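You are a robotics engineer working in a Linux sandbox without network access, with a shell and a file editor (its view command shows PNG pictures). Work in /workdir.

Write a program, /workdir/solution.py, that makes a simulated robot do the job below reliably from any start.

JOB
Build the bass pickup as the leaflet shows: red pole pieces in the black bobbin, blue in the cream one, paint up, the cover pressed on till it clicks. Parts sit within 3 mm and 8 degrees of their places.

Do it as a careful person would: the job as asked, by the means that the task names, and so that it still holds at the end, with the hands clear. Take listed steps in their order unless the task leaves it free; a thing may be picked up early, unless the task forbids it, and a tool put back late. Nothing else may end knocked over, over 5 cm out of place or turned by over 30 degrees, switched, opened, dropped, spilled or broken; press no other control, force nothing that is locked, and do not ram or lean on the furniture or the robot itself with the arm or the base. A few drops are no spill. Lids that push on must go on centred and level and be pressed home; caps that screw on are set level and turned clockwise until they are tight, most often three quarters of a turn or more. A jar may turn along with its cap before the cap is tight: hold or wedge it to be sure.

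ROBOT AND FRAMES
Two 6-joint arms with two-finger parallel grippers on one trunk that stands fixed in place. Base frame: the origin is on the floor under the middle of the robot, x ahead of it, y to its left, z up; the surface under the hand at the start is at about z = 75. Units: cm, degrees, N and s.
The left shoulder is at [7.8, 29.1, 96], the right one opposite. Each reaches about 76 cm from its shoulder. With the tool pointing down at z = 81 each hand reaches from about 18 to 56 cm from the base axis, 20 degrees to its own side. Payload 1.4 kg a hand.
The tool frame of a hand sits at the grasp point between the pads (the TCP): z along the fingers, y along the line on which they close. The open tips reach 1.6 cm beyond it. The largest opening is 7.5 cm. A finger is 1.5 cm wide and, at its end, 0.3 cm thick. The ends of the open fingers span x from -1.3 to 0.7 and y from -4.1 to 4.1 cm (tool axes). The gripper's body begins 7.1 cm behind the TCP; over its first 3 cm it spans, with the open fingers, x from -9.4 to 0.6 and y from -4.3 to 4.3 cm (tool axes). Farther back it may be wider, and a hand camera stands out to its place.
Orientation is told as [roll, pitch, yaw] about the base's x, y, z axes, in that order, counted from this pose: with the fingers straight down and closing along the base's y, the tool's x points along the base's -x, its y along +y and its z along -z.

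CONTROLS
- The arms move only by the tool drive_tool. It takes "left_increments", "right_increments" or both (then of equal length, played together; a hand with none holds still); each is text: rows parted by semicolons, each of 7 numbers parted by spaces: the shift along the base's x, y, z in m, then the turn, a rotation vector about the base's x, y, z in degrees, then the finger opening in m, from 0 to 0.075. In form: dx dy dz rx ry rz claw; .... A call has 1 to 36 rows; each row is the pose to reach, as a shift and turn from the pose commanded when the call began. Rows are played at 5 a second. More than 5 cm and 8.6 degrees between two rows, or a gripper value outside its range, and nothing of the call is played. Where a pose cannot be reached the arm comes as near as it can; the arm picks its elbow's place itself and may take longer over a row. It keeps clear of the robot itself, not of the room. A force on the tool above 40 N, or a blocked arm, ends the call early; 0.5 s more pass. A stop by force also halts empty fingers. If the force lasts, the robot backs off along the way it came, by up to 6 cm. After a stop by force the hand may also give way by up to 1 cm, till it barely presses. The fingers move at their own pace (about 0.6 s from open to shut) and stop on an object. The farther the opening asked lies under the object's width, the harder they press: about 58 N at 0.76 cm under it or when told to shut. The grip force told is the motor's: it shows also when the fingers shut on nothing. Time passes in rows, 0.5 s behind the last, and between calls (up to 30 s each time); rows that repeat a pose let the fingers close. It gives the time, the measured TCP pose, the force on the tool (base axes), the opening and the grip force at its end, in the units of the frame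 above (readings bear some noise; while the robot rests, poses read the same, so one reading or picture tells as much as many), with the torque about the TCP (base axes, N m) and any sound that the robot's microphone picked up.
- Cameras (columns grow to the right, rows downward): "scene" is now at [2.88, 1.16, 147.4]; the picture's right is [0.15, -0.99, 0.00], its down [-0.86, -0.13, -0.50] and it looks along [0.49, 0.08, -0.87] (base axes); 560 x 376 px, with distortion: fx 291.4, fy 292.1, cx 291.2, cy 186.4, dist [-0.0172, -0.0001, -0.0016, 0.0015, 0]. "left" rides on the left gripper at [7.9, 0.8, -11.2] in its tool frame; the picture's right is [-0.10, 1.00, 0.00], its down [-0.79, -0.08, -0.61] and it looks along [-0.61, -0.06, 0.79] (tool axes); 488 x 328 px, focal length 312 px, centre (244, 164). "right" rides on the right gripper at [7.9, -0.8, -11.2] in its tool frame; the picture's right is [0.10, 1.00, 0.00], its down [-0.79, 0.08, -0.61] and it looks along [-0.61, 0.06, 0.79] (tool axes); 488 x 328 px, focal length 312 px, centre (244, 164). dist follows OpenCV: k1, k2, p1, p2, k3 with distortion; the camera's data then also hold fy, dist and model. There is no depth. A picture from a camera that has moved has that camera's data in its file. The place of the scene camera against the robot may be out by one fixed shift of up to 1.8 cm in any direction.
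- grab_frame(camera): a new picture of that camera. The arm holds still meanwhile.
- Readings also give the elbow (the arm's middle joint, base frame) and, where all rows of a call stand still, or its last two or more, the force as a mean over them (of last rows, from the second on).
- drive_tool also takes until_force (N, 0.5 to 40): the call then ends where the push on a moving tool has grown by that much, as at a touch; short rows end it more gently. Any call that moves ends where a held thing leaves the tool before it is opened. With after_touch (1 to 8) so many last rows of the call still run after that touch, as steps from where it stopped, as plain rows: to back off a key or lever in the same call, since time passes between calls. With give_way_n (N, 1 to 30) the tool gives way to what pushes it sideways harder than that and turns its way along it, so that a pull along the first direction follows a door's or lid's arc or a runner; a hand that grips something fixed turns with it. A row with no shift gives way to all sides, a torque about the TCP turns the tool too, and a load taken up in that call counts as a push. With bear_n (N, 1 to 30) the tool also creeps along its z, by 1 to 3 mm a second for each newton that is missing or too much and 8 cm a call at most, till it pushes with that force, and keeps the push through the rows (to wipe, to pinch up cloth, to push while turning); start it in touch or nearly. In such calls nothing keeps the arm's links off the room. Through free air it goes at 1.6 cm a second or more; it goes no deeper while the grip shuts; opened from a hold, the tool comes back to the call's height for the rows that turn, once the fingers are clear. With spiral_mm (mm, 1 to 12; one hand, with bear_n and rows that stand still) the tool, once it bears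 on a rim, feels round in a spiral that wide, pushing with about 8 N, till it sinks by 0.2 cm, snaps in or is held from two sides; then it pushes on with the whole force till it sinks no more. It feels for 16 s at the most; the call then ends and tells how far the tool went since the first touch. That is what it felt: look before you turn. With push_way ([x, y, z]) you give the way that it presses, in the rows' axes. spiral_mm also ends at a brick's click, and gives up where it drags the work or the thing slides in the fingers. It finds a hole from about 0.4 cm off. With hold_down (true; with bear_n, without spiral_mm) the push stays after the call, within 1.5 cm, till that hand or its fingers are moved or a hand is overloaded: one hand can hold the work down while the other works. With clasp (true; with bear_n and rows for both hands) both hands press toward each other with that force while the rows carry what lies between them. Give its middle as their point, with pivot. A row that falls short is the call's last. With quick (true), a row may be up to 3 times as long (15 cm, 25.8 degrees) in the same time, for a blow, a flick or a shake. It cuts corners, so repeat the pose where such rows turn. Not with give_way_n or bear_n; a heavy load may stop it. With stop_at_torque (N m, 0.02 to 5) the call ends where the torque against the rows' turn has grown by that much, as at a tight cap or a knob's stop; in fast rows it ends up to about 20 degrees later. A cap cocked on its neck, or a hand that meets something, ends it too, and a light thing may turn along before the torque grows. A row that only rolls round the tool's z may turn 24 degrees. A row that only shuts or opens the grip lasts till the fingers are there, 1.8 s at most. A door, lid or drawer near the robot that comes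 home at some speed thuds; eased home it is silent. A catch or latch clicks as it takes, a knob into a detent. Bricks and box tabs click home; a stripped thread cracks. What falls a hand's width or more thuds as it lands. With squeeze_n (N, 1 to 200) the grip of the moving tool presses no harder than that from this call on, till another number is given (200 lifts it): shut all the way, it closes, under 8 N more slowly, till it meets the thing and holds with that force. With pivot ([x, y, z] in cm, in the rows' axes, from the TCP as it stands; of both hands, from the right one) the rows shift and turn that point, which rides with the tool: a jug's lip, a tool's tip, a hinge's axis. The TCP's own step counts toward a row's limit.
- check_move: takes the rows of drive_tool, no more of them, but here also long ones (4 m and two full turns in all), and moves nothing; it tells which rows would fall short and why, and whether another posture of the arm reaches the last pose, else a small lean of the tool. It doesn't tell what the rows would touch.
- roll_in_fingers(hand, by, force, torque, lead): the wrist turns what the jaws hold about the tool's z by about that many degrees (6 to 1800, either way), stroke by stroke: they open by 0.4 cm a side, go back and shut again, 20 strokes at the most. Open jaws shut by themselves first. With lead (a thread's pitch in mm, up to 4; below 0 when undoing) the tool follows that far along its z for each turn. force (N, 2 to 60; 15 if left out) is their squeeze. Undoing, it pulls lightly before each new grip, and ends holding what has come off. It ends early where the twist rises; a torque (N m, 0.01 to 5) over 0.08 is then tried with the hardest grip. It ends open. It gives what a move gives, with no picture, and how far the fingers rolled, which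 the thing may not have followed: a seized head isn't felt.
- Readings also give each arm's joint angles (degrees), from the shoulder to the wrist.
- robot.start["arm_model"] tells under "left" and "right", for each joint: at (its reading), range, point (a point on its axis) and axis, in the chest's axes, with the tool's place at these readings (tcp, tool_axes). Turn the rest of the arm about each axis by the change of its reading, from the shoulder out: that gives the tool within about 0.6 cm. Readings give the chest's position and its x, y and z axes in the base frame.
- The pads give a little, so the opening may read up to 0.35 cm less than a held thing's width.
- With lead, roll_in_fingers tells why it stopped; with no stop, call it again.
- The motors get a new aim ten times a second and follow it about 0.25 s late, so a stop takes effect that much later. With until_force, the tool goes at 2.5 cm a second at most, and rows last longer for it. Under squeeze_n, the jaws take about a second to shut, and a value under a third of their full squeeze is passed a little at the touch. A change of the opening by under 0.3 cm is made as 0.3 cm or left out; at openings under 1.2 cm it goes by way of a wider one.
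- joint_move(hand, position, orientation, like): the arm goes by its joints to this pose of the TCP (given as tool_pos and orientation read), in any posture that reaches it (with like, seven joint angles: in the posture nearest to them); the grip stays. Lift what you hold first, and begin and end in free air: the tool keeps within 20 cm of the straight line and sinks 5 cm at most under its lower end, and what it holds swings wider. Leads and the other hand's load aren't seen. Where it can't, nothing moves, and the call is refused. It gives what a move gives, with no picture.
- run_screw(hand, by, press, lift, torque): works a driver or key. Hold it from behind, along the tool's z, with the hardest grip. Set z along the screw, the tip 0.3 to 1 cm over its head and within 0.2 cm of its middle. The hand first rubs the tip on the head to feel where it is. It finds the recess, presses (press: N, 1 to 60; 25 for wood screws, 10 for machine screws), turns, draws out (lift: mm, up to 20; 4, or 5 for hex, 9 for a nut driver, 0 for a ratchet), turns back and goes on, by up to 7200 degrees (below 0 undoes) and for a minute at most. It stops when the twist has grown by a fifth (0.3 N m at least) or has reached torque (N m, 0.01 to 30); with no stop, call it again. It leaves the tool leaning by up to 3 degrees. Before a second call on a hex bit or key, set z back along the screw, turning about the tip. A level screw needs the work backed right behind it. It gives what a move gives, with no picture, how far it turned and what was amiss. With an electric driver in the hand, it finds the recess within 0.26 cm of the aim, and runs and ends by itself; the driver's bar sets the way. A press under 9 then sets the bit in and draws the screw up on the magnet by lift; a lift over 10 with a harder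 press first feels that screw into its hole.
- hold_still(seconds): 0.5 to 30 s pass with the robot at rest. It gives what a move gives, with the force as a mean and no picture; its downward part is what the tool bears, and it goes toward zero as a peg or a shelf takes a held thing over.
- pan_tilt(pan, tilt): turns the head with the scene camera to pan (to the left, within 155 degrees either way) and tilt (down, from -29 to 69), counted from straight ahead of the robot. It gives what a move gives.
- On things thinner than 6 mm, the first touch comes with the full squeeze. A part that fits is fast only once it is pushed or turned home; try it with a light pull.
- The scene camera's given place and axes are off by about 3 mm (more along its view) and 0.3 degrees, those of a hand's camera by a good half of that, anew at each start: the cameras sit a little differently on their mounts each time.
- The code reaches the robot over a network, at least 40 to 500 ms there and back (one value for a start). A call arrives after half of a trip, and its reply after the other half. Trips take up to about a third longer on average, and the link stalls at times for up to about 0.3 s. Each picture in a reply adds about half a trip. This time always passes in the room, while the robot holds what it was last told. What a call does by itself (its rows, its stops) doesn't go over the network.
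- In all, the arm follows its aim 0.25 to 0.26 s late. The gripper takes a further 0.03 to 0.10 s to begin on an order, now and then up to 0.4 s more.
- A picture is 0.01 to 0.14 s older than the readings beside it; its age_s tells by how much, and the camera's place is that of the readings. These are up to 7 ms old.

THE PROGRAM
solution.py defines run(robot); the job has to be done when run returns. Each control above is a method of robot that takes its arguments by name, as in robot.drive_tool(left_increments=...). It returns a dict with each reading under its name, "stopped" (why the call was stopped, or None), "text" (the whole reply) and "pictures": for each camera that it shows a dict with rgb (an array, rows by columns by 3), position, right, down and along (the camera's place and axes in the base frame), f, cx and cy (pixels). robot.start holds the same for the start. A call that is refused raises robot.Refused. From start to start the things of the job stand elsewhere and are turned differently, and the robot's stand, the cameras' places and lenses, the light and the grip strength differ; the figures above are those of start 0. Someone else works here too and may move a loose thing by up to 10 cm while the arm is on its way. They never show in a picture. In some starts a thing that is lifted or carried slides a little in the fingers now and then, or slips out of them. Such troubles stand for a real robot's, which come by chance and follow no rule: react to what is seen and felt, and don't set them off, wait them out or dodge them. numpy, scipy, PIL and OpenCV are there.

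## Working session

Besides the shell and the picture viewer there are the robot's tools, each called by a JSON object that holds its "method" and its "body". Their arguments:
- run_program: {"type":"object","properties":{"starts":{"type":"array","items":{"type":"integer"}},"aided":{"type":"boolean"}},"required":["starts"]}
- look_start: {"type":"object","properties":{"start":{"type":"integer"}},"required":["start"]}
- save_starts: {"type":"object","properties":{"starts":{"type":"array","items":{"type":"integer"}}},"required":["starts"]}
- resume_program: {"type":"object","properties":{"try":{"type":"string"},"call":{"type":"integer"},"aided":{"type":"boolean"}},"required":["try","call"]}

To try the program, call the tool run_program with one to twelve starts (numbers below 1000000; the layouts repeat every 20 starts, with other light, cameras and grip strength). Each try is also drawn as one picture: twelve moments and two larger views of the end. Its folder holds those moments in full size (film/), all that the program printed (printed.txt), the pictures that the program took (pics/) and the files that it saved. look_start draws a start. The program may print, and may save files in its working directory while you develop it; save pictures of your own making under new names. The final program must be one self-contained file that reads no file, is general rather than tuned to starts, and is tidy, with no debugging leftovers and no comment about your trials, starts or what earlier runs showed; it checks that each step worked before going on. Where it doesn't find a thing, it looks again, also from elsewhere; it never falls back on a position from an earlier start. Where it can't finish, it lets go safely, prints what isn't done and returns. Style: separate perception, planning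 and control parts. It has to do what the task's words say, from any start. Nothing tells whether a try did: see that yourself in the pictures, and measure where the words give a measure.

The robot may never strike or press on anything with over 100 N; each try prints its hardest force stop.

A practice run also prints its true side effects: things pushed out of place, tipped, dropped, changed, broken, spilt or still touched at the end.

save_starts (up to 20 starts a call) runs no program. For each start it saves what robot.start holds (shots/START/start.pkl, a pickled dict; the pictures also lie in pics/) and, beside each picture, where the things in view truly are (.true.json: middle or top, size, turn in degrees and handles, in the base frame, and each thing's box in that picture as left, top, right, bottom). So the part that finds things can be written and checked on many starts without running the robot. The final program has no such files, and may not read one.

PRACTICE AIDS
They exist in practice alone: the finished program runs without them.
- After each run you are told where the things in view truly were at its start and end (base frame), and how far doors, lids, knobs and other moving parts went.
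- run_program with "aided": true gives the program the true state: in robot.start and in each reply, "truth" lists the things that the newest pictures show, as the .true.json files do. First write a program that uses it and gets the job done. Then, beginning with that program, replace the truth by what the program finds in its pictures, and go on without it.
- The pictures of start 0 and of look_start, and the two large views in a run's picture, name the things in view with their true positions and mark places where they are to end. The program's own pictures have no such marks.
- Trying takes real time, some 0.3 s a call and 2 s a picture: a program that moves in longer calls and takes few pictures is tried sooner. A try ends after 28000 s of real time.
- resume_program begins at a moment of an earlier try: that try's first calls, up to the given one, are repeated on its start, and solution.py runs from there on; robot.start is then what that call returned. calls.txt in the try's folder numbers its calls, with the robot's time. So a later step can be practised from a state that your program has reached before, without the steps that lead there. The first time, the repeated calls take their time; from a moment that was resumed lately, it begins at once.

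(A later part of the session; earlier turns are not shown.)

```bash
cd /workdir && cat src/c_vision.py src/d_calibration.py
```

```text
# ======================================================================================
# Perception: pictures and edge fitting
# ======================================================================================

def camera_pose(data):
    axes = np.column_stack([data["right"], data["down"], data["along"]])
    return Pose(Rotation.from_matrix(axes).as_matrix(), data["position"])


def sample(image, pixels):
    """Bilinear values of an image at pixels (..., 2)."""
    flat = np.asarray(pixels, np.float32).reshape(-1, pixels.shape[-2], 2)
    values = cv2.remap(image, flat[..., 0], flat[..., 1], cv2.INTER_LINEAR)
    return values.reshape(pixels.shape[:-1] + image.shape[2:])


def white_balance(rgb):
    """Channel gains that make the commonest colour of the lighter pixels grey."""
    colours = rgb[::4, ::4].reshape(-1, 3) + 1
    light = colours[(colours.mean(1) > np.median(colours.mean(1))) & (colours.max(1) < 250)]
    if len(light) < 50:
        return np.ones(3, np.float32)
    return np.median(light.mean(1, keepdims=True) / light, 0)


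DIRECTIONS = 12


class Picture:
    """A hand camera's picture. `camera` is the best estimate of where it was taken from."""

    def __init__(self, data):
        self.rgb = np.asarray(data["rgb"], np.float32)
        self.focal = data["f"]
        self.centre = np.array([data["cx"], data["cy"]]) - 0.5
        self.camera = camera_pose(data)
        self.smooth = cv2.GaussianBlur(self.rgb, (0, 0), 0.7)
        self.slopes = [cv2.Sobel(self.smooth, cv2.CV_32F, *d, scale=1 / 8) for d in ((1, 0), (0, 1))]
        self.level = cv2.GaussianBlur(self.rgb.mean(2), (0, 0), 2.0) + 25
        self.clear = np.zeros(self.rgb.shape[:2], np.uint8)
        self.clear[3:-3, 3:-3] = 1
        self.balanced = self.smooth * white_balance(self.smooth)
        self.maps, self.paints = [], {}

    def pixels(self, points):
        """Pixels of points given in the camera's frame."""
        return points[..., :2] / np.maximum(points[..., 2:], 0.5) * self.focal + self.centre

    def project(self, points):
        return self.pixels(self.camera.inv(points))

    def rays(self, pixels):
        flat = (np.asarray(pixels, float) - self.centre) / self.focal
        return np.concatenate([flat, np.ones(flat.shape[:-1] + (1,))], -1) @ self.camera.R.T

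    def on_level(self, pixels, z):
        """Where the rays through pixels meet the level plane at height z."""
        rays = self.rays(pixels)
        return self.camera.p + rays * (z - self.camera.p[2]) / np.minimum(rays[..., 2:], -0.02)

    def without(self, solids, margin=2):
        """A copy in which convex solids (points in the camera's frame) are masked out."""
        masked = copy.copy(self)
        masked.clear = self.clear.copy()
        for solid in solids:
            if solid[:, 2].min() > 1.0:
                hull = cv2.convexHull(np.round(self.pixels(solid)).astype(np.int32))
                cv2.fillConvexPoly(masked.clear, hull, 0)
                if margin:
                    cv2.polylines(masked.clear, [hull], True, 0, 2 * margin)
        return masked

    def hiding(self, solids, margin=1):
        """A copy in which solids (given in the board's frame) are masked out."""
        return self.without([self.camera.inv(solid.outline()) for solid in solids], margin)

    def behind(self, solid):
        """A copy in which a large solid is masked out that may reach behind the camera."""
        rows, cols = self.clear.shape
        pixels = np.stack(np.meshgrid(np.arange(2, cols, 4), np.arange(2, rows, 4)), -1)
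        hidden = solid.hides(self.camera.p, self.camera.p + 40 * self.rays(pixels.reshape(-1, 2)), 0.3)
        masked = copy.copy(self)
        masked.clear = self.clear * cv2.resize(np.uint8(~hidden).reshape(pixels.shape[:2]), (cols, rows))
        return masked

    def shows(self, pixels):
        """Which pixels lie inside the picture and are not masked."""
        rows, cols = self.clear.shape
        at = np.round(pixels).astype(int)
        return self.clear[np.clip(at[..., 1], 0, rows - 1), np.clip(at[..., 0], 0, cols - 1)] > 0

    def layout(self, edges, seen, border=0):
        """Pixels and normals of edges whose frame is at `seen` in the camera's, and which of
        them are in view and not blurred into the foot of their wall."""
        points = seen(edges.points)
        pixels = self.pixels(points)
        along = self.pixels(points + 0.01 * edges.tangents @ seen.R.T) - pixels
        normals = along[:, ::-1] * [1, -1] / (np.linalg.norm(along, axis=1)[:, None] + 1e-9)
        below = self.pixels(points - edges.drop[:, None] * seen.R[:, 2]) - pixels
        wall = np.abs((below * normals).sum(1))
        facing = (edges.outward @ seen.R.T * points).sum(1) < 0
        distinct = np.where(facing, (wall > 2.2) | (edges.drop == 0), edges.drop >= 0)
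        inside = (np.abs(pixels - self.centre) < self.centre + border).all(1) if border else self.shows(pixels)
        return pixels, normals, distinct & inside & (points[:, 2] > 2)

    def contrast(self, pixels, normals):
        """Colour slope across edges, and the share of it that runs along them."""
        gx, gy = (sample(s, pixels) for s in self.slopes)
        across = gx * normals[..., :1] + gy * normals[..., 1:]
        along = gy * normals[..., :1] - gx * normals[..., 1:]
        return np.sqrt((across ** 2).mean(-1)), np.sqrt((along ** 2).mean(-1))

    def find_edges(self, pixels, normals, reach):
        """Offsets along the normals of the three clearest edges within reach (nan if none)."""
        steps = np.arange(-reach - 1, reach + 1.01, 0.5)
        probes = pixels[:, None] + steps[None, :, None] * normals[:, None]
        across, along = self.contrast(probes, normals[:, None])
        left, mid, right = across[:, :-2], across[:, 1:-1], across[:, 2:]
        strength = (across / np.maximum(sample(self.level, probes), 1))[:, 1:-1]
        peak = (mid > left) & (mid >= right) & (mid > 1.3 * along[:, 1:-1]) & (strength > 0.018)
        strength = np.where(peak & self.shows(probes[:, 1:-1]), strength, 0)
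        strength[strength < 0.3 * strength.max(1, keepdims=True)] = 0
        best = np.argsort(-strength, 1)[:, :3]
        offsets = steps[1:-1] + 0.25 * (left - right) / np.minimum(left - 2 * mid + right, -1e-6)
        offsets[strength == 0] = np.nan
        return np.take_along_axis(offsets, best, 1)

    def paint(self, colour, wary=True):
        """How clearly each pixel shows red or blue paint (0 to 1). If wary, brownish reds don't count."""
        if (colour, wary) not in self.paints:
            red, green, blue = np.moveaxis(self.balanced, 2, 0)
            if colour == "red":
                chroma, full = red - green - (2.5 if wary else 1.2) * np.maximum(green - blue, 0), red
            else:
                chroma, full = blue - np.maximum(red, green - 0.3 * (blue - red)), blue
            self.paints[colour, wary] = np.clip((chroma / (np.minimum(full, 130) + 15) - 0.14) / 0.16, 0, 1)
        return self.paints[colour, wary] * self.clear

    def gradient(self):
        """Size and direction of the steepest change of colour at each pixel."""
        gx, gy = self.slopes
        xx, xy, yy = (gx * gx).mean(2), (gx * gy).mean(2), (gy * gy).mean(2)
        return np.sqrt(xx + yy), np.arctan2(2 * xy, xx - yy) / 2

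    def edge_points(self):
        """Pixels on clear edges, and the direction in which each edge runs."""
        size, direction = self.gradient()
        strong = (size > 0.04 * self.level) & (size > 0.85 * cv2.dilate(size, np.ones((3, 3))))
        rows, cols = np.nonzero(strong & (self.clear > 0))
        return np.c_[cols, rows], np.c_[-np.sin(direction[rows, cols]), np.cos(direction[rows, cols])]

    def edge_maps(self):
        """For each of the edge directions, how near each pixel is to a clear edge (0 to 1)."""
        if not self.maps:
            size, direction = self.gradient()
            ridge = size > 0.75 * cv2.dilate(size, np.ones((3, 3)))
            strength = np.clip((size / self.level - 0.008) / 0.025, 0, 1) * ridge
            for k in range(DIRECTIONS):
                agreement = np.clip((np.cos(2 * direction - 2 * np.pi * k / DIRECTIONS) - 0.6) / 0.3, 0, 1)
                near = cv2.dilate(strength * agreement, np.ones((3, 3)))
                self.maps.append((255 * cv2.GaussianBlur(near, (0, 0), 0.8)).astype(np.uint8))
            self.maps[:] = [np.array(self.maps)]
        return self.maps[0]

    def support(self, pixels, normals):
        """How much speaks for edges at pixels (..., n, 2) with these normals."""
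        bins = np.round(np.arctan2(normals[..., 1], normals[..., 0]) / np.pi * DIRECTIONS).astype(int) % DIRECTIONS
        cols, rows = np.moveaxis(np.clip(np.round(pixels), 0, np.array(self.clear.shape[::-1]) - 1).astype(int), -1, 0)
        return ((self.edge_maps()[bins, rows, cols] / np.float32(255) - 0.35) * self.clear[rows, cols]).sum(-1)


class Fit:
    """Result of an edge fit: parameters, their information, and how well the edges matched."""

    def __init__(self, x, information, matched, shown):
        self.x, self.information, self.matched, self.shown = x, information, matched, shown
        self.share = matched / max(shown, 1)


EDGE_NOISE = 1.0


def fit_edges(views, information, reaches, guess=None):
    """Finds the parameters x (prior: zero, with the given information) that lay edges on what
    pictures show. Each view is (picture, edges, place): place(x) gives the pose of the edges'
    frame in the camera's. The search narrows through the reaches (pixels)."""
    x = np.zeros(len(information)) if guess is None else guess
    total, matched, shown = information, 0, 0
    for reach in reaches:
        rows, offsets = [], []
        for picture, edges, place in views:
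            seen = place(x)
            pixels, normals, usable = picture.layout(edges, seen)
            if not usable.any():
                continue
            points, pixels, normals = edges.points[usable], pixels[usable], normals[usable]
            offsets.append(picture.find_edges(pixels, normals, reach))
            moved = [picture.pixels(place(x + 1e-4 * e)(points)) for e in np.eye(len(x))]
            rows.append((((np.array(moved) - pixels) * normals).sum(2) / 1e-4).T)
        if not rows:
            break
        J, offsets = np.vstack(rows), np.nan_to_num(np.vstack(offsets), nan=1e3)
        step = np.zeros(len(x))
        for width in np.geomspace(reach, max(0.7, reach / 4), 5):
            gaps = offsets - (J @ step)[:, None]
            gap = np.take_along_axis(gaps, np.abs(gaps).argmin(1)[:, None], 1)[:, 0]
            weight = 1 / (1 + (gap / width) ** 2) ** 2 / EDGE_NOISE ** 2
            total = information + J.T @ (J * weight[:, None])
            step += np.linalg.solve(total, J.T @ (weight * gap) - information @ (x + step))
        x = x + step
        matched, shown = int((np.abs(gap) < 0.9).sum()), len(gap)
    return Fit(x, total, matched, shown)


def search_edges(views, information, count=3):
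    """The best few distinct parameter guesses within the prior's reach."""
    zero = np.zeros(len(information))
    root = np.linalg.cholesky(np.linalg.inv(information))
    probes = []
    for picture, edges, place in views:
        pixels, normals, usable = picture.layout(edges, place(zero), border=30)
        keep = np.flatnonzero(usable)[::1 + usable.sum() * len(views) // 220]
        flows = np.array([picture.pixels(place(1e-3 * column)(edges.points[keep])) - pixels[keep] for column in root.T])
        if usable.sum() >= 6:
            probes.append((picture, pixels[keep], normals[keep], flows.reshape(len(zero), -1) / 1e-3))
    if not probes:
        return [zero]
    flows = np.hstack([probe[3] for probe in probes])
    basis, sizes, _ = np.linalg.svd(flows / np.sqrt(flows.shape[1] / 2), full_matrices=False)
    basis, sizes = basis[:, :4], sizes[:4] + 1e-6
    step = 2.0
    while np.prod(2 * np.round(3.3 * sizes / step) + 1) > 30000:
        step *= 1.1
    ranges = [np.arange(-n, n + 1) * step / size for size, n in zip(sizes, np.round(3.3 * sizes / step))]
    grid = np.stack(np.meshgrid(*ranges), -1).reshape(-1, len(sizes))
    grid = grid[(grid ** 2).sum(1) < 15]
    scores = -0.5 * (grid ** 2).sum(1)
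    for picture, pixels, normals, flows in probes:
        moved = (np.float32(grid) @ np.float32(basis.T @ flows)).reshape(len(grid), -1, 2) + np.float32(pixels)
        scores += picture.support(moved, normals)
    guesses = []
    while len(guesses) < count and scores.max() > -1e6:
        best = grid[scores.argmax()]
        guesses.append(root @ basis @ best)
        scores[np.linalg.norm((grid - best) * sizes, axis=1) < 2 * step] = -1e9
    return guesses


def track_edges(view, information):
    """The best fit of one view anywhere within the prior's reach."""
    fits = [fit_edges([view], information, (4, 3, 2), guess) for guess in search_edges([view], information)]
    return max(fits, key=lambda fit: fit.matched - 0.35 * fit.shown - 1.5 * fit.x @ information @ fit.x)


# ======================================================================================
# Perception: where the hands truly are
# ======================================================================================

SIDES = ("left", "right")


class ArmModel:
    """Turns an arm's readings into the true pose of its hand and camera.

    Its 12 parameters are six joint offsets, the sag of three joints under gravity, and a turn
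    of the camera on its mount. The camera's place on the hand is measured from the fingers."""

    SPREAD = np.radians([1.0, 1.5, 1.5, 2.0, 2.0, 2.0, 1.0, 1.0, 1.0, 0.2, 0.2, 0.2])
    PLAY = np.radians([0.35, 0.25, 0.25, 0.35, 0.4, 0.35])

    def __init__(self, start, side):
        self.side = side
        self.chain = Chain(start, side)
        self.read_mount = self.chain.tool0.inv @ camera_pose(start["pictures"][side])
        self.mount = Pose(self.read_mount.R, CAMERA_AT[side])
        self.params = np.zeros(len(self.SPREAD))

    def loads(self, q):
        """Gravity's lever on the three joints that carry the arm, each about 1 at full stretch."""
        tool, points, axes = self.chain.frames(q)
        masses = np.array([(points[1] + points[2]) / 2, (points[2] + points[3]) / 2,
                           (points[4] + tool.p) / 2])
        levers = [np.cross(masses[j - 1:] - points[j], -EZ).sum(0) @ axes[j] for j in (1, 2, 3)]
        return np.array(levers) / [100, 40, 10]

    def errors(self, loads, params=None):
        params = self.params if params is None else params
        return params[:6] + np.r_[0, loads * params[6:9], 0, 0]

    def camera_on_hand(self, params=None):
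        """The mount, turned about the finger tips so that these keep their place in the picture."""
        R = turn((self.params if params is None else params)[9:])
        return Pose(R, TIP - R @ TIP) @ self.mount

    def hand(self, q):
        """True pose of the hand at joint readings q."""
        return self.chain.pose(q + self.errors(self.loads(q)))

    def readings_for(self, goal, seed=None):
        """Joint readings at which the hand truly is at goal, or None."""
        q = self.chain.solve(goal, seed)
        return None if q is None else q - self.errors(self.loads(q))

    def fingers(self, opening):
        """The fingers and the gripper's body as convex solids in the camera's frame."""
        groups = [("near", "near_out", "far", "knee", "heel", "back"),
                  ("knee", "shoulder", "root", "root_top", "heel", "back")]
        solids = [finger_points(g, sign, opening) for g in groups for sign in (1, -1)]
        solids.append(box_corners((-1.0, -7.5, -8.0), (0.8, 7.5, -5.6)))
        return [self.mount.inv(solid) for solid in solids]

    def measure_mount(self, pictures, opening):
        """Finds the camera's place on the hand from the outline of the open fingers."""
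        edges = finger_edges(opening)
        views = [(p, edges, lambda x: self.mount.shifted(x).inv) for p in pictures]
        fit = fit_edges(views, np.eye(3) / 0.3 ** 2, (12, 6, 3, 2))
        self.mount = self.mount.shifted(fit.x)
        return fit


class Calibration:
    """Kalman filter over both arms' parameters and the board's place (x, y, z, yaw), fed by the
    edges of the board, its racks and the baseplate in each picture."""

    def __init__(self, start):
        self.arms = {side: ArmModel(start, side) for side in SIDES}
        self.state = np.zeros(28)
        self.state[26] = TABLE_Z + BOARD_THICK
        spread = np.r_[ArmModel.SPREAD, ArmModel.SPREAD, 30, 30, 0.3, 0.3]
        self.covariance = np.diag(spread ** 2)

    @staticmethod
    def board_at(state):
        return Pose(turn(EZ * state[-1]), state[-4:-1])

    @property
    def board(self):
        return self.board_at(self.state)

    @staticmethod
    def indices(side):
        return np.r_[12 * SIDES.index(side) + np.arange(12), 24:28]

    def prior(self, side, q):
        """Information on one arm's parameters, the board's place, the play of the joints and the
        arm's reach, which is less sure the more the arm is stretched."""
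        own = self.indices(side)
        reach = 0.1 * (45 / max(self.arms[side].chain.bend(q), 12)) ** 2
        information = np.diag(np.r_[np.zeros(16), ArmModel.PLAY ** -2, reach ** -2])
        information[:16, :16] = np.linalg.inv(self.covariance[np.ix_(own, own)])
        return information

    def viewer(self, side, q):
        """The board as the camera sees it, as a function of changes to what prior() covers."""
        arm, base = self.arms[side], self.state[self.indices(side)]
        loads, (_, joints, _) = arm.loads(q), arm.chain.frames(q)
        outward = unit(joints[3] - joints[1])

        def place(x):
            state = base + x[:16]
            hand = arm.chain.pose(q + arm.errors(loads, state[:12]) + x[16:22]).shifted(outward * x[22])
            return (hand @ arm.camera_on_hand(state[:12])).inv @ self.board_at(state)
        return place

    def update(self, side, change, information):
        """Takes over the result of a fit that began from prior()."""
        own = self.indices(side)
        before = self.covariance[np.ix_(own, own)]
        gain = self.covariance[:, own] @ np.linalg.inv(before)
        self.state = self.state + gain @ change[:16]
        self.covariance = self.covariance - gain @ (before - np.linalg.inv(information)[:16, :16]) @ gain.T
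        for name, arm in self.arms.items():
            arm.params = self.state[self.indices(name)[:12]]

    def match(self, side, picture, q, guess):
        """Fits the board's edges in a picture, beginning from a guess of the changes."""
        return fit_edges([(picture, BOARD_EDGES, self.viewer(side, q))], self.prior(side, q), (10, 6, 3, 2, 2), guess)

    def observe(self, side, picture, q, landmarks, learn):
        """Finds landmarks in a picture, learns from a good match, and gives the fit its camera."""
        place = self.viewer(side, q)
        fit = track_edges((picture, landmarks, place), self.prior(side, q))
        fit.good = fit.share > (0.45 if fit.matched > 120 else 0.6) and fit.matched >= 15
        fit.camera = place(fit.x).inv
        if learn and fit.share > 0.7 and fit.matched >= 60:
            self.update(side, fit.x, fit.information)
        return fit

    def guesses(self, side, picture, q):
        """Changes that would lay one of the model's racks on a wooden strip in the picture."""
        place, prior = self.viewer(side, q), self.prior(side, q)
        for outline in wooden_strips(picture):
            for x, y in RACK_AT:
                corners = np.array([[x + sx * RACK_HALF[0], y + sy * RACK_HALF[1], RACK_TOP]
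                                    for sx, sy in STRIP_CORNERS])
                change = np.zeros(len(prior))
                change[12:14] = (picture.on_level(outline, self.board.p[2] + RACK_TOP)
                                 - self.board(corners)).mean(0)[:2]
                for _ in range(4):
                    now = picture.pixels(place(change)(corners)).ravel()
                    J = np.array([picture.pixels(place(change + 1e-4 * e)(corners)).ravel() - now
                                  for e in np.eye(len(prior))]).T / 1e-4 / 2.5
                    change += np.linalg.solve(prior + J.T @ J,
                                              J.T @ (outline.ravel() - now) / 2.5 - prior @ change)
                if change @ prior @ change < 40:
                    yield change


STRIP_CORNERS = ((1, 1), (1, -1), (-1, -1), (-1, 1))


def wooden_strips(picture):
    """Pixel corners of yellow strips that have the size of a rack."""
    red, green, blue = np.moveaxis(picture.balanced, 2, 0)
    yellowness = (red - blue) / (red + 10) * (green > 0.6 * red) * (picture.clear > 0)
    level = TABLE_Z + BOARD_THICK + RACK_TOP
    found = []
    for threshold in (0.2, 0.28, 0.14, 0.38, 0.09):
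        mask = cv2.morphologyEx((yellowness > threshold).astype(np.uint8), cv2.MORPH_OPEN, np.ones((5, 5)))
        for contour in cv2.findContours(mask, cv2.RETR_EXTERNAL, cv2.CHAIN_APPROX_NONE)[0]:
            box = cv2.minAreaRect(picture.on_level(contour[:, 0], level)[:, :2].astype(np.float32))
            width, length = sorted(box[1])
            known = any(np.hypot(*np.subtract(box[0], middle)) < 1 for middle in found)
            if not known and abs(length / (2 * RACK_HALF[1]) - 1) < 0.15 and 1.7 < width < 3.6:
                corners = cv2.boxPoints(box)
                order = [np.argmax((corners - box[0]) @ [sx * 6, sy]) for sx, sy in STRIP_CORNERS]
                if len(set(order)) == 4:
                    found.append(box[0])
                    yield picture.project(np.c_[corners[order], np.full(4, level)])
```

```bash
cd /workdir && cat src/e_scene.py
```

```text
# ======================================================================================
# The scene: what stands where
# ======================================================================================

class Solid:
    """A box, or an upright cylinder if `round`, with its middle at pose."""

    def __init__(self, pose, half, round=False):
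        self.pose, self.half, self.round = pose, np.asarray(half, float), round

    @staticmethod
    def between(low, high):
        return Solid(Pose(None, np.add(low, high) / 2), np.subtract(high, low) / 2)

    def placed(self, pose):
        return Solid(pose @ self.pose, self.half, self.round)

    def outline(self):
        """Points whose convex hull is the solid."""
        if self.round:
            return self.pose(np.vstack([circle(EZ * z, self.half[0], 12).points for z in (-self.half[2], self.half[2])]))
        return self.pose(box_corners(-self.half, self.half))

    def surface(self):
        """Points along the solid's edges and, if it is round, its sides."""
        if self.round:
            return self.pose(np.vstack([circle(EZ * z, self.half[0], 12).points
                                        for z in np.linspace(-1, 1, 4) * self.half[2]]))
        return self.pose(slab(EZ * self.half[2], self.half, 0.4, 2 * self.half[2]).points)

    def distance(self, points):
        local = np.abs((points - self.pose.p) @ self.pose.R)
        if self.round:
            out = np.stack([np.hypot(local[..., 0], local[..., 1]), local[..., 2]], -1) - self.half[1:]
        else:
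            out = local - self.half
        return np.linalg.norm(np.maximum(out, 0), axis=-1) + np.minimum(out.max(-1), 0)

    def hides(self, eye, points, margin):
        """Which points lie in or behind the solid, seen from an eye."""
        rays = (points - eye) @ self.pose.R + 1e-9
        ends = (np.multiply.outer((-1, 1), self.half + margin) - self.pose.inv(eye))[:, None] / rays
        return np.maximum(ends.min(0).max(1), 0) < np.minimum(ends.max(0).min(1), 1)


def in_sight(points, eye, solids, margin=-0.03):
    """Which points none of the solids hides from an eye."""
    return ~np.any([solid.hides(eye, points, margin) for solid in solids] + [np.zeros(len(points), bool)], 0)


SIZES = {"pole": (POLE_RADIUS, POLE_RADIUS, POLE_LONG / 2),
         "bobbin": (*BOBBIN_HALF, BOBBIN_HIGH / 2), "cover": (*COVER_HALF, COVER_HIGH / 2)}


class Part:
    """A loose part; its pose is that of its top face in the board's frame."""

    def __init__(self, kind, colour, pose):
        self.kind, self.colour, self.pose = kind, colour, pose
        self.half = np.array(SIZES[kind])
        self.fitted = False
        self.sureness = 0.0

    def __str__(self):
        return f"{self.colour} {self.kind}"

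    def at(self, pose):
        moved = copy.copy(self)
        moved.pose = pose
        return moved

    def matches(self, other, within):
        """Whether another part is like this one and stands upright where this one does."""
        across = abs(other.pose.R[:, 0] @ self.pose.R[:, 1]) * (self.kind != "pole")
        return (str(other) == str(self) and other.tilt < 6 and across < 0.05
                and np.linalg.norm(other.pose.p - self.pose.p) < within)

    @property
    def foot(self):
        return self.pose((0, 0, -2 * self.half[2]))

    @property
    def middle(self):
        return self.pose((0, 0, -self.half[2]))

    @property
    def top(self):
        """The height of its highest point."""
        return self.solid().outline()[:, 2].max()

    @property
    def tilt(self):
        return angle_between(self.pose.R[:, 2], EZ)

    @property
    def heading(self):
        """The direction (degrees) to which its top is tilted."""
        return np.degrees(np.arctan2(self.pose.R[1, 2], self.pose.R[0, 2]))

    def span(self, direction):
        """How wide it is along a direction."""
        return np.ptp(self.solid().outline() @ direction)

    def solid(self):
        return Solid(Pose(self.pose.R, self.middle), self.half, self.kind == "pole")

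    def edges(self, seen):
        """Its edges for a camera in whose frame it is at `seen`."""
        if self.kind == "pole":
            return pole_edges(seen.inv.p)
        edges = BOBBIN_EDGES if self.kind == "bobbin" else COVER_EDGES
        if angle_between(seen.inv.p, EZ) > 68:
            return edges[edges.drop != 0]
        return edges


LEAFLET_FOOT, LEAFLET_LEAN = Pose(about(EY, 22.5), (12.4, -12.7, -BOARD_THICK)), (5.0, 24.8, 14.0)
SUPPORTS = [Solid.between((-200, -200, -50), (200, 200, -BOARD_THICK)),
            Solid.between((-BOARD_HALF[0], -BOARD_HALF[1], -5), (*BOARD_HALF, 0)),
            Solid.between((-PLATE_HALF[0], -PLATE_HALF[1], -1), (*PLATE_HALF, PLATE_TOP))]
RACKS = [Solid(Pose(None, (x, y, RACK_TOP / 2)), (*RACK_HALF, RACK_TOP / 2)) for x, y in RACK_AT]
SUPPORTS += RACKS
PINS = [Solid(Pose(None, (x, y, 0)), (0.2, 0.2, PIN_TOP), True) for x in (-PIN_X, PIN_X) for y in (-PIN_Y, PIN_Y)]
TAB_PINS = [Solid(Pose(None, (0, y, 0)), (TAB_HALF, TAB_HALF, 0.7)) for y in (-5.7, 5.7)]
BACKGROUND = [Solid(LEAFLET_FOOT @ Pose(None, (LEAFLET_LEAN[0], 0, LEAFLET_LEAN[2])), LEAFLET_LEAN),
              Solid(Pose(None, (18.3, 17.5, 0)), (2.9, 2.9, 4.9), True), Solid.between((15.4, 13, -5), (60, 90, 0.6)),
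              Solid.between((21.5, 13, -5), (60, 90, 5.5)), Solid.between((25, -90, -5), (60, 90, 22))]


@functools.lru_cache(64)
def hand_points(opening):
    """Points on the hand's surface (tool frame), close together near the finger tips."""
    points = []
    for back in np.r_[np.arange(0, 3, 0.25), np.arange(3, 8.8, 0.47)]:
        near, far = TIP[0] + TIP_REACH[0], min(TIP[0] - TIP_REACH[1], -np.interp(back, (0, 5.1, 8.7), (0.45, 4.95, 9.35)))
        thick = np.interp(back, (0, 2.7, 5.9, 7.0), (0.28, 0.76, 2.1, 2.7))
        for share in np.linspace(0, 1, 4 if back < 2 else 5):
            for y in (0, thick + (0.3 - thick) * share):
                points += [(near + (far - near) * share, s * (opening / 2 + y), TIP[2] - back) for s in (1, -1)]
    points += [(x, y, z) for x in (-9.4, -7, -4.5, -2, 0.8) for y in (-4.5, -2.2, 0, 2.2, 4.5) for z in (-7.1, -11, -16)]
    points += [(x, y, -6.5) for x in (-1.5, 0.8) for y in (-6.5, 6.5)]
    lens = Pose(about(EY, -37.7), (7.9, 0, -11.2))
    return np.vstack([points, lens(box_corners((-2.4, -3.2, -2.6), (2.4, 3.2, 0.4)))])


class Scene:
    """The fixed things and the parts seen so far."""

    def __init__(self):
        self.parts = []

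    def solids(self, but=()):
        return SUPPORTS + PINS + TAB_PINS + BACKGROUND + [p.solid() for p in self.parts if p not in but]

    def around(self, part):
        """The solids that may hide some of a part."""
        return SUPPORTS[1:] + [p.solid() for p in self.parts if p is not part]

    def landmarks(self, eye):
        """The edges in sight whose places are known."""
        sets = [(None, BOARD_EDGES)] + [(p, p.edges(Pose(None, -eye) @ p.pose).placed(p.pose))
                                        for p in self.parts if p.fitted and p.kind == "bobbin"]
        return sum(edges[in_sight(edges.points, eye, [p.solid() for p in self.parts if p is not owner], 0.08)]
                   for owner, edges in sets)

    def heights(self, points, but=()):
        """The height of what lies under points."""
        heights = np.full(len(points), -BOARD_THICK)
        for solid in SUPPORTS + [p.solid() for p in self.parts if p not in but and (p.fitted or p.kind != "pole" and p.tilt < 3)]:
            top = solid.pose.p[2] + solid.half[2]
            under = solid.distance(np.c_[points[:, :2], np.full(len(points), top - 0.01)]) < 0
            heights[under] = np.maximum(heights[under], top)
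        return heights

    def in_bore(self, part):
        """Whether a pole piece stands in a hole of a rack or of a bobbin."""
        bores = [(x, y + k * RACK_PITCH, 0) for x, y in RACK_AT for k in (-1.5, -0.5, 0.5, 1.5)]
        bores += [p.pose((0, y, 0)) for p in self.parts if p.kind == "bobbin" for y in BORE_Y]
        nearest = np.linalg.norm((bores - part.middle)[:, :2], axis=1).min()
        return part.kind == "pole" and abs(part.tilt - 90) > 80 and nearest < 0.35

    def floors(self, part):
        """The heights on which a pole piece at about its place may rest."""
        if self.in_bore(part):
            return np.array([SEAT if np.hypot(*part.middle[:2]) < 4 else 0.0])
        return self.heights(part.middle + circle((0, 0, 0), 0.35, 8).points)

    def resting(self, part):
        """The pose in which a bobbin or cover would come to rest from where it is."""
        foot = rectangle((0, 0, -2 * part.half[2]), part.half[:2] - 0.06, 0.12, 0).points
        pose, middle = part.pose, part.middle
        for _ in range(3):
            points = pose(foot)
            plane = optimize.linprog([1, 0, 0], -np.c_[np.ones(len(foot)), points[:, :2] - middle[:2]],
                                     -self.heights(points, [part]), bounds=[(-2, 9), (-1.3, 1.3), (-1.3, 1.3)]).x
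            up = unit([-plane[1], -plane[2], 1])
            top = np.r_[middle[:2], plane[0] + part.half[2] / up[2]] + part.half[2] * up
            pose = Pose(turn_onto(pose.R[:, 2], up) @ pose.R, top)
        return pose

    def gap_under(self, part):
        """How far a part is from being held up; negative if it sinks into something."""
        points = part.solid().surface()
        if self.in_bore(part):
            return points[:, 2].min() - self.floors(part)[0]
        gaps = np.min([solid.distance(points) for solid in self.solids([part]) if solid not in BACKGROUND], 0)
        if part.kind == "pole" and 20 < part.tilt % 90 < 70 and gaps.min() > -0.15:
            return gaps[(points - part.middle) @ part.pose.R[:, 2] * part.pose.R[2, 2] > 0].min()
        return gaps.min()

    def clearance(self, poses, opening, but=(), carried=None):
        """Least gap between the hand at these poses and anything else. Points far from the tips
        are less sure, so they count as nearer. `carried` are more points in the tool's frame."""
        points = hand_points(round(float(opening), 1))
        doubt = 0.07 * np.maximum(np.linalg.norm(points[:, ::2] - TIP[::2], axis=1) - 1.2, 0)
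        if carried is not None:
            points, doubt = np.vstack([points, carried]), np.r_[doubt, np.zeros(len(carried))]
        points = np.array([pose(points) for pose in poses])
        low, high = points.min((0, 1)) - 4, points.max((0, 1)) + 4
        gap = 4.0
        for solid in self.solids(but):
            corners = solid.outline()
            if (corners.max(0) > low).all() and (corners.min(0) < high).all():
                gap = min(gap, (solid.distance(points) - doubt).min())
        return gap
```

```bash
cd /workdir && cat src/f_finding.py
```

```text
# ======================================================================================
# Perception: finding the parts
# ======================================================================================

class Volume:
    """Gathers what several pictures show at each point of a grid over the table."""

    LOW, STEP, SHAPE = np.array([-14.5, -42.0, -0.75]), 0.25, (23, 350, 128)

    def __init__(self):
        points = self.point(np.moveaxis(np.indices(self.SHAPE), 0, -1))
        self.open = np.all([solid.distance(points) > -0.7 for solid in BACKGROUND], 0)
        self.open &= SUPPORTS[1].distance(points) > -0.4

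    def point(self, index):
        return self.LOW + self.STEP * np.asarray(index)[..., ::-1]

    def cast(self, picture, image):
        """The image's value at each grid point."""
        lens = np.array([[picture.focal, 0, picture.centre[0]], [0, picture.focal, picture.centre[1]], [0, 0, 1]])
        planes = [np.c_[self.STEP * EX, self.STEP * EY, self.point((k, 0, 0)) - picture.camera.p]
                  for k in range(self.SHAPE[0])]
        return np.array([cv2.warpPerspective(image.astype(np.float32), lens @ picture.camera.R.T @ plane,
                                             self.SHAPE[:0:-1], flags=cv2.INTER_LINEAR | cv2.WARP_INVERSE_MAP)
                         for plane in planes])

    def views(self, pictures):
        return sum(self.cast(p, p.clear) for p in pictures)

    def paint(self, pictures, colour):
        """The share of the pictures that show paint around each grid point."""
        share = sum(self.cast(p, p.paint(colour)) for p in pictures) / (self.views(pictures) + 0.5)
        return ndimage.uniform_filter(share, 3) * self.open

    def edges(self, pictures):
        """Evidence for a level edge of each direction through each grid point."""
        total = np.zeros((DIRECTIONS, *self.SHAPE), np.uint8)
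        for picture in pictures:
            pixels, tangents = picture.edge_points()
            along = picture.on_level(pixels + tangents, 0) - picture.on_level(pixels, 0)
            bins = np.arctan2(along[:, 1], along[:, 0]) / np.pi * DIRECTIONS
            marks = np.zeros_like(total)
            for k in range(self.SHAPE[0]):
                points = picture.on_level(pixels, self.point((k, 0, 0))[2])
                i, j, _ = np.round((points - self.LOW) / self.STEP).astype(int).T
                inside = (i >= 0) & (i < self.SHAPE[2]) & (j >= 0) & (j < self.SHAPE[1])
                for rounded in (np.floor, np.ceil):
                    marks[rounded(bins[inside]).astype(int) % DIRECTIONS, k, j[inside], i[inside]] = 1
            total += marks + cv2.dilate(marks.reshape(-1, self.SHAPE[2]), np.ones((3, 3))).reshape(total.shape)
        views = ndimage.maximum_filter(self.views(pictures), (1, 3, 3))
        return (total * (40 * self.open / (views + 1.5))).astype(np.int16)

    def best_poses(self, pictures, kind, scene, count):
        """The poses in which a bobbin or cover can lie and the edges of its top have most evidence."""
        pad, shape, edges = np.array([12, 24, 24]), self.SHAPE[1:], TOP_FACES[kind]
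        evidence = np.pad(self.edges(pictures), [(0, 0)] + [(n, n) for n in pad])
        ground = self.point(np.moveaxis(np.indices((1, *shape)), 0, -1)).reshape(-1, 3)
        floor = np.pad(np.round(scene.heights(ground).reshape(shape) / self.STEP).astype(np.int8), pad[1], "edge")
        foot = rectangle((0, 0, -2 * SIZES[kind][2]), np.subtract(SIZES[kind][:2], 0.15), 2.3, 0).points

        def cells(points):
            return np.round(points / self.STEP).astype(int)[:, ::-1] + pad
        attitudes = block_attitudes(kind)
        best, which = np.zeros(shape, np.int16), np.zeros(shape, int)
        for number, attitude in enumerate(attitudes):
            rim = cells(attitude(foot))
            gaps = np.array([np.int8(k - pad[0]) - floor[j:j + shape[0], i:i + shape[1]] for k, j, i in rim])
            rests = (np.abs(gaps.min(0)) < 2) & (gaps[rim[:, 0] >= rim[:, 0].mean()].min(0) < 4)
            if rests.any():
                tangents = edges.tangents @ attitude.R.T
                bins = np.round(np.arctan2(tangents[:, 1], tangents[:, 0]) / np.pi * DIRECTIONS).astype(int) % DIRECTIONS
                score = rests * sum(evidence[direction, k, j:j + shape[0], i:i + shape[1]]
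                                    for direction, (k, j, i) in zip(bins, cells(attitude(edges.points) - self.LOW * EZ)))
                which[score > best] = number
                np.maximum(best, score, out=best)
        for _ in range(count):
            j, i = np.unravel_index(best.argmax(), shape)
            yield attitudes[which[j, i]].shifted(self.point((0, j, i)) * [1, 1, 0])
            best[max(0, j - 4):j + 5, max(0, i - 4):i + 5] = 0


def information_of(spread):
    """Information of a pose that may shift (cm) and turn (degrees) by about `spread`."""
    return np.diag((np.r_[spread[:3], np.radians(spread[3:])] + 1e-4) ** -2)


def views_of(part, pictures, edges=None):
    base = part.pose
    return [(p, edges or part.edges(p.camera.inv @ base), lambda x, eye=p.camera.inv: eye @ base.nudged(x))
            for p in pictures]


def fit_part(part, pictures, spread, reaches=(4, 3, 2), edges=None):
    """Moves a part to where its edges fit the pictures best."""
    fit = fit_edges(views_of(part, pictures, edges), information_of(spread), reaches)
    part.pose = part.pose.nudged(fit.x)
    return fit


def showing(pictures, point):
    return [p for p in pictures if p.shows(p.project(point + box_corners((-1, -1, 0), (1, 1, 0)))).any()]


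TOP_FACES = {"bobbin": rectangle((0, 0, 0), BOBBIN_HALF, 1.2, 0)
             + sum(circle((0, y, 0), BORE_RADIUS, 8) for y in BORE_Y),
             "cover": rectangle((0, 0, 0), COVER_HALF, 0.9, 0)
             + sum(circle((x, y, 0), COVER_BORE, 6) for x in (-PIN_X, PIN_X) for y in BORE_Y)}


def block_attitudes(kind):
    """How a bobbin or cover may lie: level, or tilted over an edge, with the height of its top."""
    corners = Part(kind, "", Pose()).solid().outline()
    leans = [np.eye(3)] + [about(axis, tilt) for tilt in (8, 15, 23, 31, 40) for axis in (EX, EY, -EX, -EY)]
    turns = [lean @ about(EZ, yaw) for lean in leans for yaw in range(0, 180, 5)]
    poses = [Pose(R, EZ * (level - (corners @ R[2]).min())) for R in turns
             for level in (-BOARD_THICK, 0, 0.7, SEAT + BOBBIN_HIGH, SEAT + POLE_LONG)]
    return [pose for pose in poses if pose.p[2] < (2 * SIZES[kind][2] + 0.7 if np.abs(pose.R[2, 1]) > 0.4 else 4.5)]


def settle(part, pictures, scene):
    """Fits a bobbin or cover in a pose in which it can rest, and notes how well that fits."""
    pictures = sorted(pictures, key=lambda picture: np.linalg.norm(picture.camera.p - part.pose.p))
    start, = search_edges(views_of(part, pictures[:5]), information_of((0.15, 0.15, 0.1, 1, 1, 1.5)), 1)
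    part.pose = part.pose.nudged(start)
    fit_part(part, pictures, (0.3, 0.3, 0.15, 4, 4, 4), (4, 3, 3))
    free = part.pose
    level = min((-BOARD_THICK, 0), key=lambda z: abs(z + part.half[2] - part.middle[2]))
    flat = Pose(turn_onto(free.R[:, 2], EZ) @ free.R, np.r_[free.p[:2], level + 2 * part.half[2]])
    results = []
    for pose, loose, worth in ((flat, 0, 1.0), (scene.resting(part), 1, 0.97), (free, 2, 0.85)):
        part.pose = pose
        fit = fit_part(part, pictures, (0.2, 0.2, 0.02 * loose ** 2, 0.5 * loose ** 2, 0.5 * loose ** 2, 3))
        results.append((fit.matched / (fit.shown + 40) * worth - max(0, abs(scene.gap_under(part)) - 0.25), part.pose))
    outline, part.pose = max(results, key=lambda result: result[0])
    holes = part.edges(Pose(None, -EZ))
    facing = [p for p in pictures if angle_between(p.camera.p - part.pose.p, part.pose.R[:, 2]) < 62]
    fits = [track_edges(view, information_of((0.14, 0.14, 0, 0, 0, 0.5)))
            for view in views_of(part, facing[:6], holes[holes.drop == 0])]
    part.sureness = (outline + sum(f.matched for f in fits) / (sum(f.shown for f in fits) + 30)) / 2


def shade(part, pictures):
    """Whether a bobbin's top face is black or cream."""
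    spots = part.pose([(x, y, 0) for x in (-0.8, 0.8) for y in (-3.8, -1.9, 0, 1.9, 3.8)])
    ratios = []
    for picture in pictures:
        pixels = picture.project(spots)
        usual = np.median(picture.level[picture.clear > 0])
        ratios += list(sample(picture.level, pixels)[picture.shows(pixels)] / usual)
    return "cream" if ratios and np.median(ratios) > 0.85 else "black"


def find_block(kind, pictures, scene, volume, expected=()):
    """The likeliest bobbin or cover that the pictures show, apart from those in the scene. The
    expected poses are tried first."""
    known = [part.solid() for part in scene.parts if kind != "cover" or not part.fitted]
    pictures = [p.hiding(RACKS + known) for p in pictures]
    guesses = []
    for pose in itertools.chain(expected, volume.best_poses(pictures, kind, scene, 14)):
        guesses.append(Part(kind, "black", pose))
        settle(guesses[-1], showing(pictures, pose.p), scene)
        if guesses[-1].sureness > 0.75:
            break
    part = max(guesses, key=lambda guess: guess.sureness)
    if kind == "bobbin":
        part.colour = shade(part, pictures)
    return part


def paint_patches(point, colour, pictures):
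    """For each picture that shows a pole's worth of paint near a point: the picture, the pixels
    around the point, and how clearly each shows paint."""
    for picture in pictures:
        radius = 1.05 * picture.focal / np.linalg.norm(point - picture.camera.p)
        steps = np.linspace(-radius, radius, 25)
        disc = np.stack(np.meshgrid(steps, steps), -1).reshape(-1, 2)
        disc = disc[np.hypot(*disc.T) <= radius] + picture.project(point)
        paint = sample(picture.paint(colour), disc)
        if picture.shows(disc).mean() > 0.85 and 0.1 < paint.mean() < 0.7:
            yield picture, disc, paint


def paint_middle(point, colour, pictures):
    """The middle of the patch of paint that several pictures show near a point."""
    for _ in range(3):
        normal, right = 0.02 * np.eye(3), 0.02 * point
        for picture, disc, paint in paint_patches(point, colour, pictures):
            ray = unit(picture.rays(paint @ disc / paint.sum()))
            across = np.eye(3) - np.outer(ray, ray)
            normal, right = normal + across, right + across @ picture.camera.p
        point = np.linalg.solve(normal, right)
    return point


def meets_paint(pose, eye, rays):
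    """Which rays from the eye meet a pole piece at this pose on its paint, and how far along."""
    eye, rays = pose.inv(eye), rays @ pose.R + 1e-9
    square, middle = (rays[:, :2] ** 2).sum(1), -rays[:, :2] @ eye[:2]
    chord = np.sqrt(np.maximum(middle ** 2 - square * (eye[:2] @ eye[:2] - POLE_RADIUS ** 2), 0))
    ends = np.sort((np.array([[0], [-POLE_LONG]]) - eye[2]) / rays[:, 2], 0)
    enter, leave = np.maximum((middle - chord) / square, ends[0]), np.minimum((middle + chord) / square, ends[1])
    return (enter < leave) & (eye[2] + enter * rays[:, 2] > -PAINT_LONG), enter


def paint_mismatch(pose, patches):
    """How unlike the patches of paint are to those that a pole piece at this pose would show.
    Near pictures count most, and a patch may come out a little small."""
    misses, weights = [], []
    for picture, disc, paint in patches:
        expected = meets_paint(pose, picture.camera.p, picture.rays(disc))[0] + 1e-6
        shift = expected @ disc / expected.sum() - paint @ disc / paint.sum()
        expected = meets_paint(pose, picture.camera.p, picture.rays(disc + shift))[0]
        misses.append(np.where(expected, 0.7 * (1 - paint), 1.3 * paint).sum() / (paint.sum() + expected.sum()) * 2)
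        weights.append(np.linalg.norm(picture.camera.p - pose.p) ** -3)
    return np.average(misses, weights=weights)


def edge_support(part, pictures):
    """How much speaks for a part's edges in the pictures."""
    layouts = [(p, *p.layout(edges, place(np.zeros(6)))) for p, edges, place in views_of(part, pictures)]
    return sum(p.support(pixels[usable], normals[usable]) for p, pixels, normals, usable in layouts)


POLE_AXES = [(EZ, 0.0), (-EZ, 0.5)] + [(about(EZ, yaw) @ about(EY, tilt) @ EZ, 0.2 if tilt == 90 else 1.0)
                                       for tilt in (30, 60, 90, 120) for yaw in range(0, 360, 15)]


def orient_pole(colour, point, pictures, scene):
    """The pole piece whose paint is near a point (standing, upside down, lying or leaning), or None."""
    middle = paint_middle(point, colour, pictures)
    patches = list(paint_patches(middle, colour, pictures))
    pictures = [picture for picture, _, _ in patches]
    scored = []
    for axis, rarity in POLE_AXES:
        part = Part("pole", colour, Pose(turn_onto(EZ, axis), middle + axis * PAINT_LONG / 2))
        gap = abs(scene.gap_under(part))
        if gap < 0.6 and len(patches) > 1:
            scored.append((rarity + (gap / 0.25) ** 2 + 12 * paint_mismatch(part.pose, patches)
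                           - 0.08 * edge_support(part, pictures) / len(pictures), part))
    if not scored:
        return None
    part = min(scored, key=lambda pair: pair[0])[1]
    if abs(part.tilt % 90 - 45) > 40:
        foot = part.solid().surface()[:, 2].min()
        levels = scene.floors(part)
        part.pose = part.pose.shifted(EZ * (levels[np.abs(levels - foot).argmin()] - foot))
    fit_part(part, pictures, pole_spread(part, 0.15), (3, 2))
    return part


def pole_spread(part, shift, rise=0.0):
    """How a pole piece may differ from its pose and still stand, lie or lean as it does."""
    if abs(part.tilt % 90 - 45) < 40:
        return shift, shift, 0.1, 8, 8, 8
    return shift, shift, rise, 0, 0, 8 * (abs(part.tilt - 90) < 5)


def find_pole(colour, pictures, scene, volume):
    """The clearest pole piece of a colour that the pictures show apart from those in the scene, or None."""
    pictures = [p.hiding([part.solid() for part in scene.parts if part.colour == colour]) for p in pictures]
    scores = volume.paint(pictures, colour)
    for _ in range(6):
        k, j, i = np.unravel_index(scores.argmax(), scores.shape)
        if scores[k, j, i] < 0.5:
            break
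        part = orient_pole(colour, volume.point((k, j, i)), pictures, scene)
        if part:
            part.sureness = scores[k, j, i]
            return part
        scores[:, max(0, j - 4):j + 5, max(0, i - 4):i + 5] = 0
    return None


def paint_score(part, picture, around):
    """How well the paint around a pole piece agrees with its pose: 1 at best, about 0 if it is too
    dark or hidden to tell, less if the pole isn't there."""
    eye, middle = picture.camera.p, part.pose((0, 0, -PAINT_LONG / 2))
    distance = picture.camera.inv(middle)[2]
    steps = np.linspace(-1, 1, 25) * picture.focal / max(distance, 2)
    pixels = np.stack(np.meshgrid(steps, steps), -1).reshape(-1, 2) + picture.project(middle)
    rays = picture.rays(pixels)
    expected, along = meets_paint(part.pose, eye, rays)
    shown = picture.shows(pixels) & in_sight(eye + rays * np.where(expected, along, distance)[:, None], eye, around, 0.03)
    paint = sample(picture.paint(part.colour, wary=False), pixels)
    bare = (1 - paint) * np.clip((sample(picture.smooth, pixels).mean(1) - 15) / 25, 0, 1)
    return (np.where(expected, paint - 0.5 * bare, -0.7 * paint) @ shown) / ((expected & shown).sum() + 10)


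def follow(part, picture, spread, around=(), frame=Pose(), held=False):
    """Looks in one picture for a part that may have moved by about `spread` along a frame's axes.
    The fit has the part's pose, a score to compare fits by, and whether the part was seen."""
    local, eye = frame.inv @ part.pose, picture.camera.inv @ frame
    edges = part.edges(eye @ local)
    edges = edges[in_sight(part.pose(edges.points), picture.camera.p, around)]
    if held and part.kind == "pole":
        edges = edges[edges.points[:, 2] > -PAINT_LONG - 0.01]  # bare metal mirrors what is near it
    view = picture, edges, lambda x: eye @ local.nudged(x)
    information = information_of(spread)
    fits = [fit_edges([view], information, (3, 2, 2), guess)
            for guess in [np.zeros(6)] + search_edges([view], information, 4)]
    for fit in fits:
        fit.pose = frame @ local.nudged(fit.x)
        fit.score = fit.matched - 0.35 * fit.shown - 0.5 * fit.x @ information @ fit.x
        fit.seen = fit.share > 0.5 and fit.matched > 40
        if part.kind == "pole":
            paint = fit.paint = paint_score(part.at(fit.pose), picture, around)
            fit.score += 30 * paint
            outlined = fit.share > (0.55 if paint > -0.15 else 0.75) and fit.matched > (15 if paint > -0.15 else 35)
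            fit.seen = outlined or paint > (-0.25 if held else 0.1)
    return max(fits, key=lambda fit: fit.score)


def height_in_place(part, pictures, scene):
    """How far above its place a part sits that should be there: inf if the pictures show that it
    isn't there, and nan if they don't show the place."""
    heights, around = [], scene.around(part)
    for picture in pictures:
        fit = follow(part, picture, (0.03, 0.03, 0.4, 1.5, 1, 0.5), around)
        say('in place', str(part), tw(fit.x), fit.matched, fit.shown, round(getattr(fit, 'paint', 0), 2))
        if part.kind == "bobbin":  # it may also sit just as low with a pin in a bore
            beside = follow(part, picture, (0.2, 0.4, 0.05, 1.5, 1, 2), around)
            if np.hypot(*beside.x[:2]) > 0.6 and beside.matched > max(0.7 * beside.shown, 1.35 * fit.matched, 80):
                return np.inf
        if fit.shown > (12 if part.kind == "pole" else 60):
            heights.append(part.at(fit.pose).top - part.top if fit.seen else np.inf)
    return sorted(heights)[(len(heights) - 1) // 2] if heights else np.nan
```

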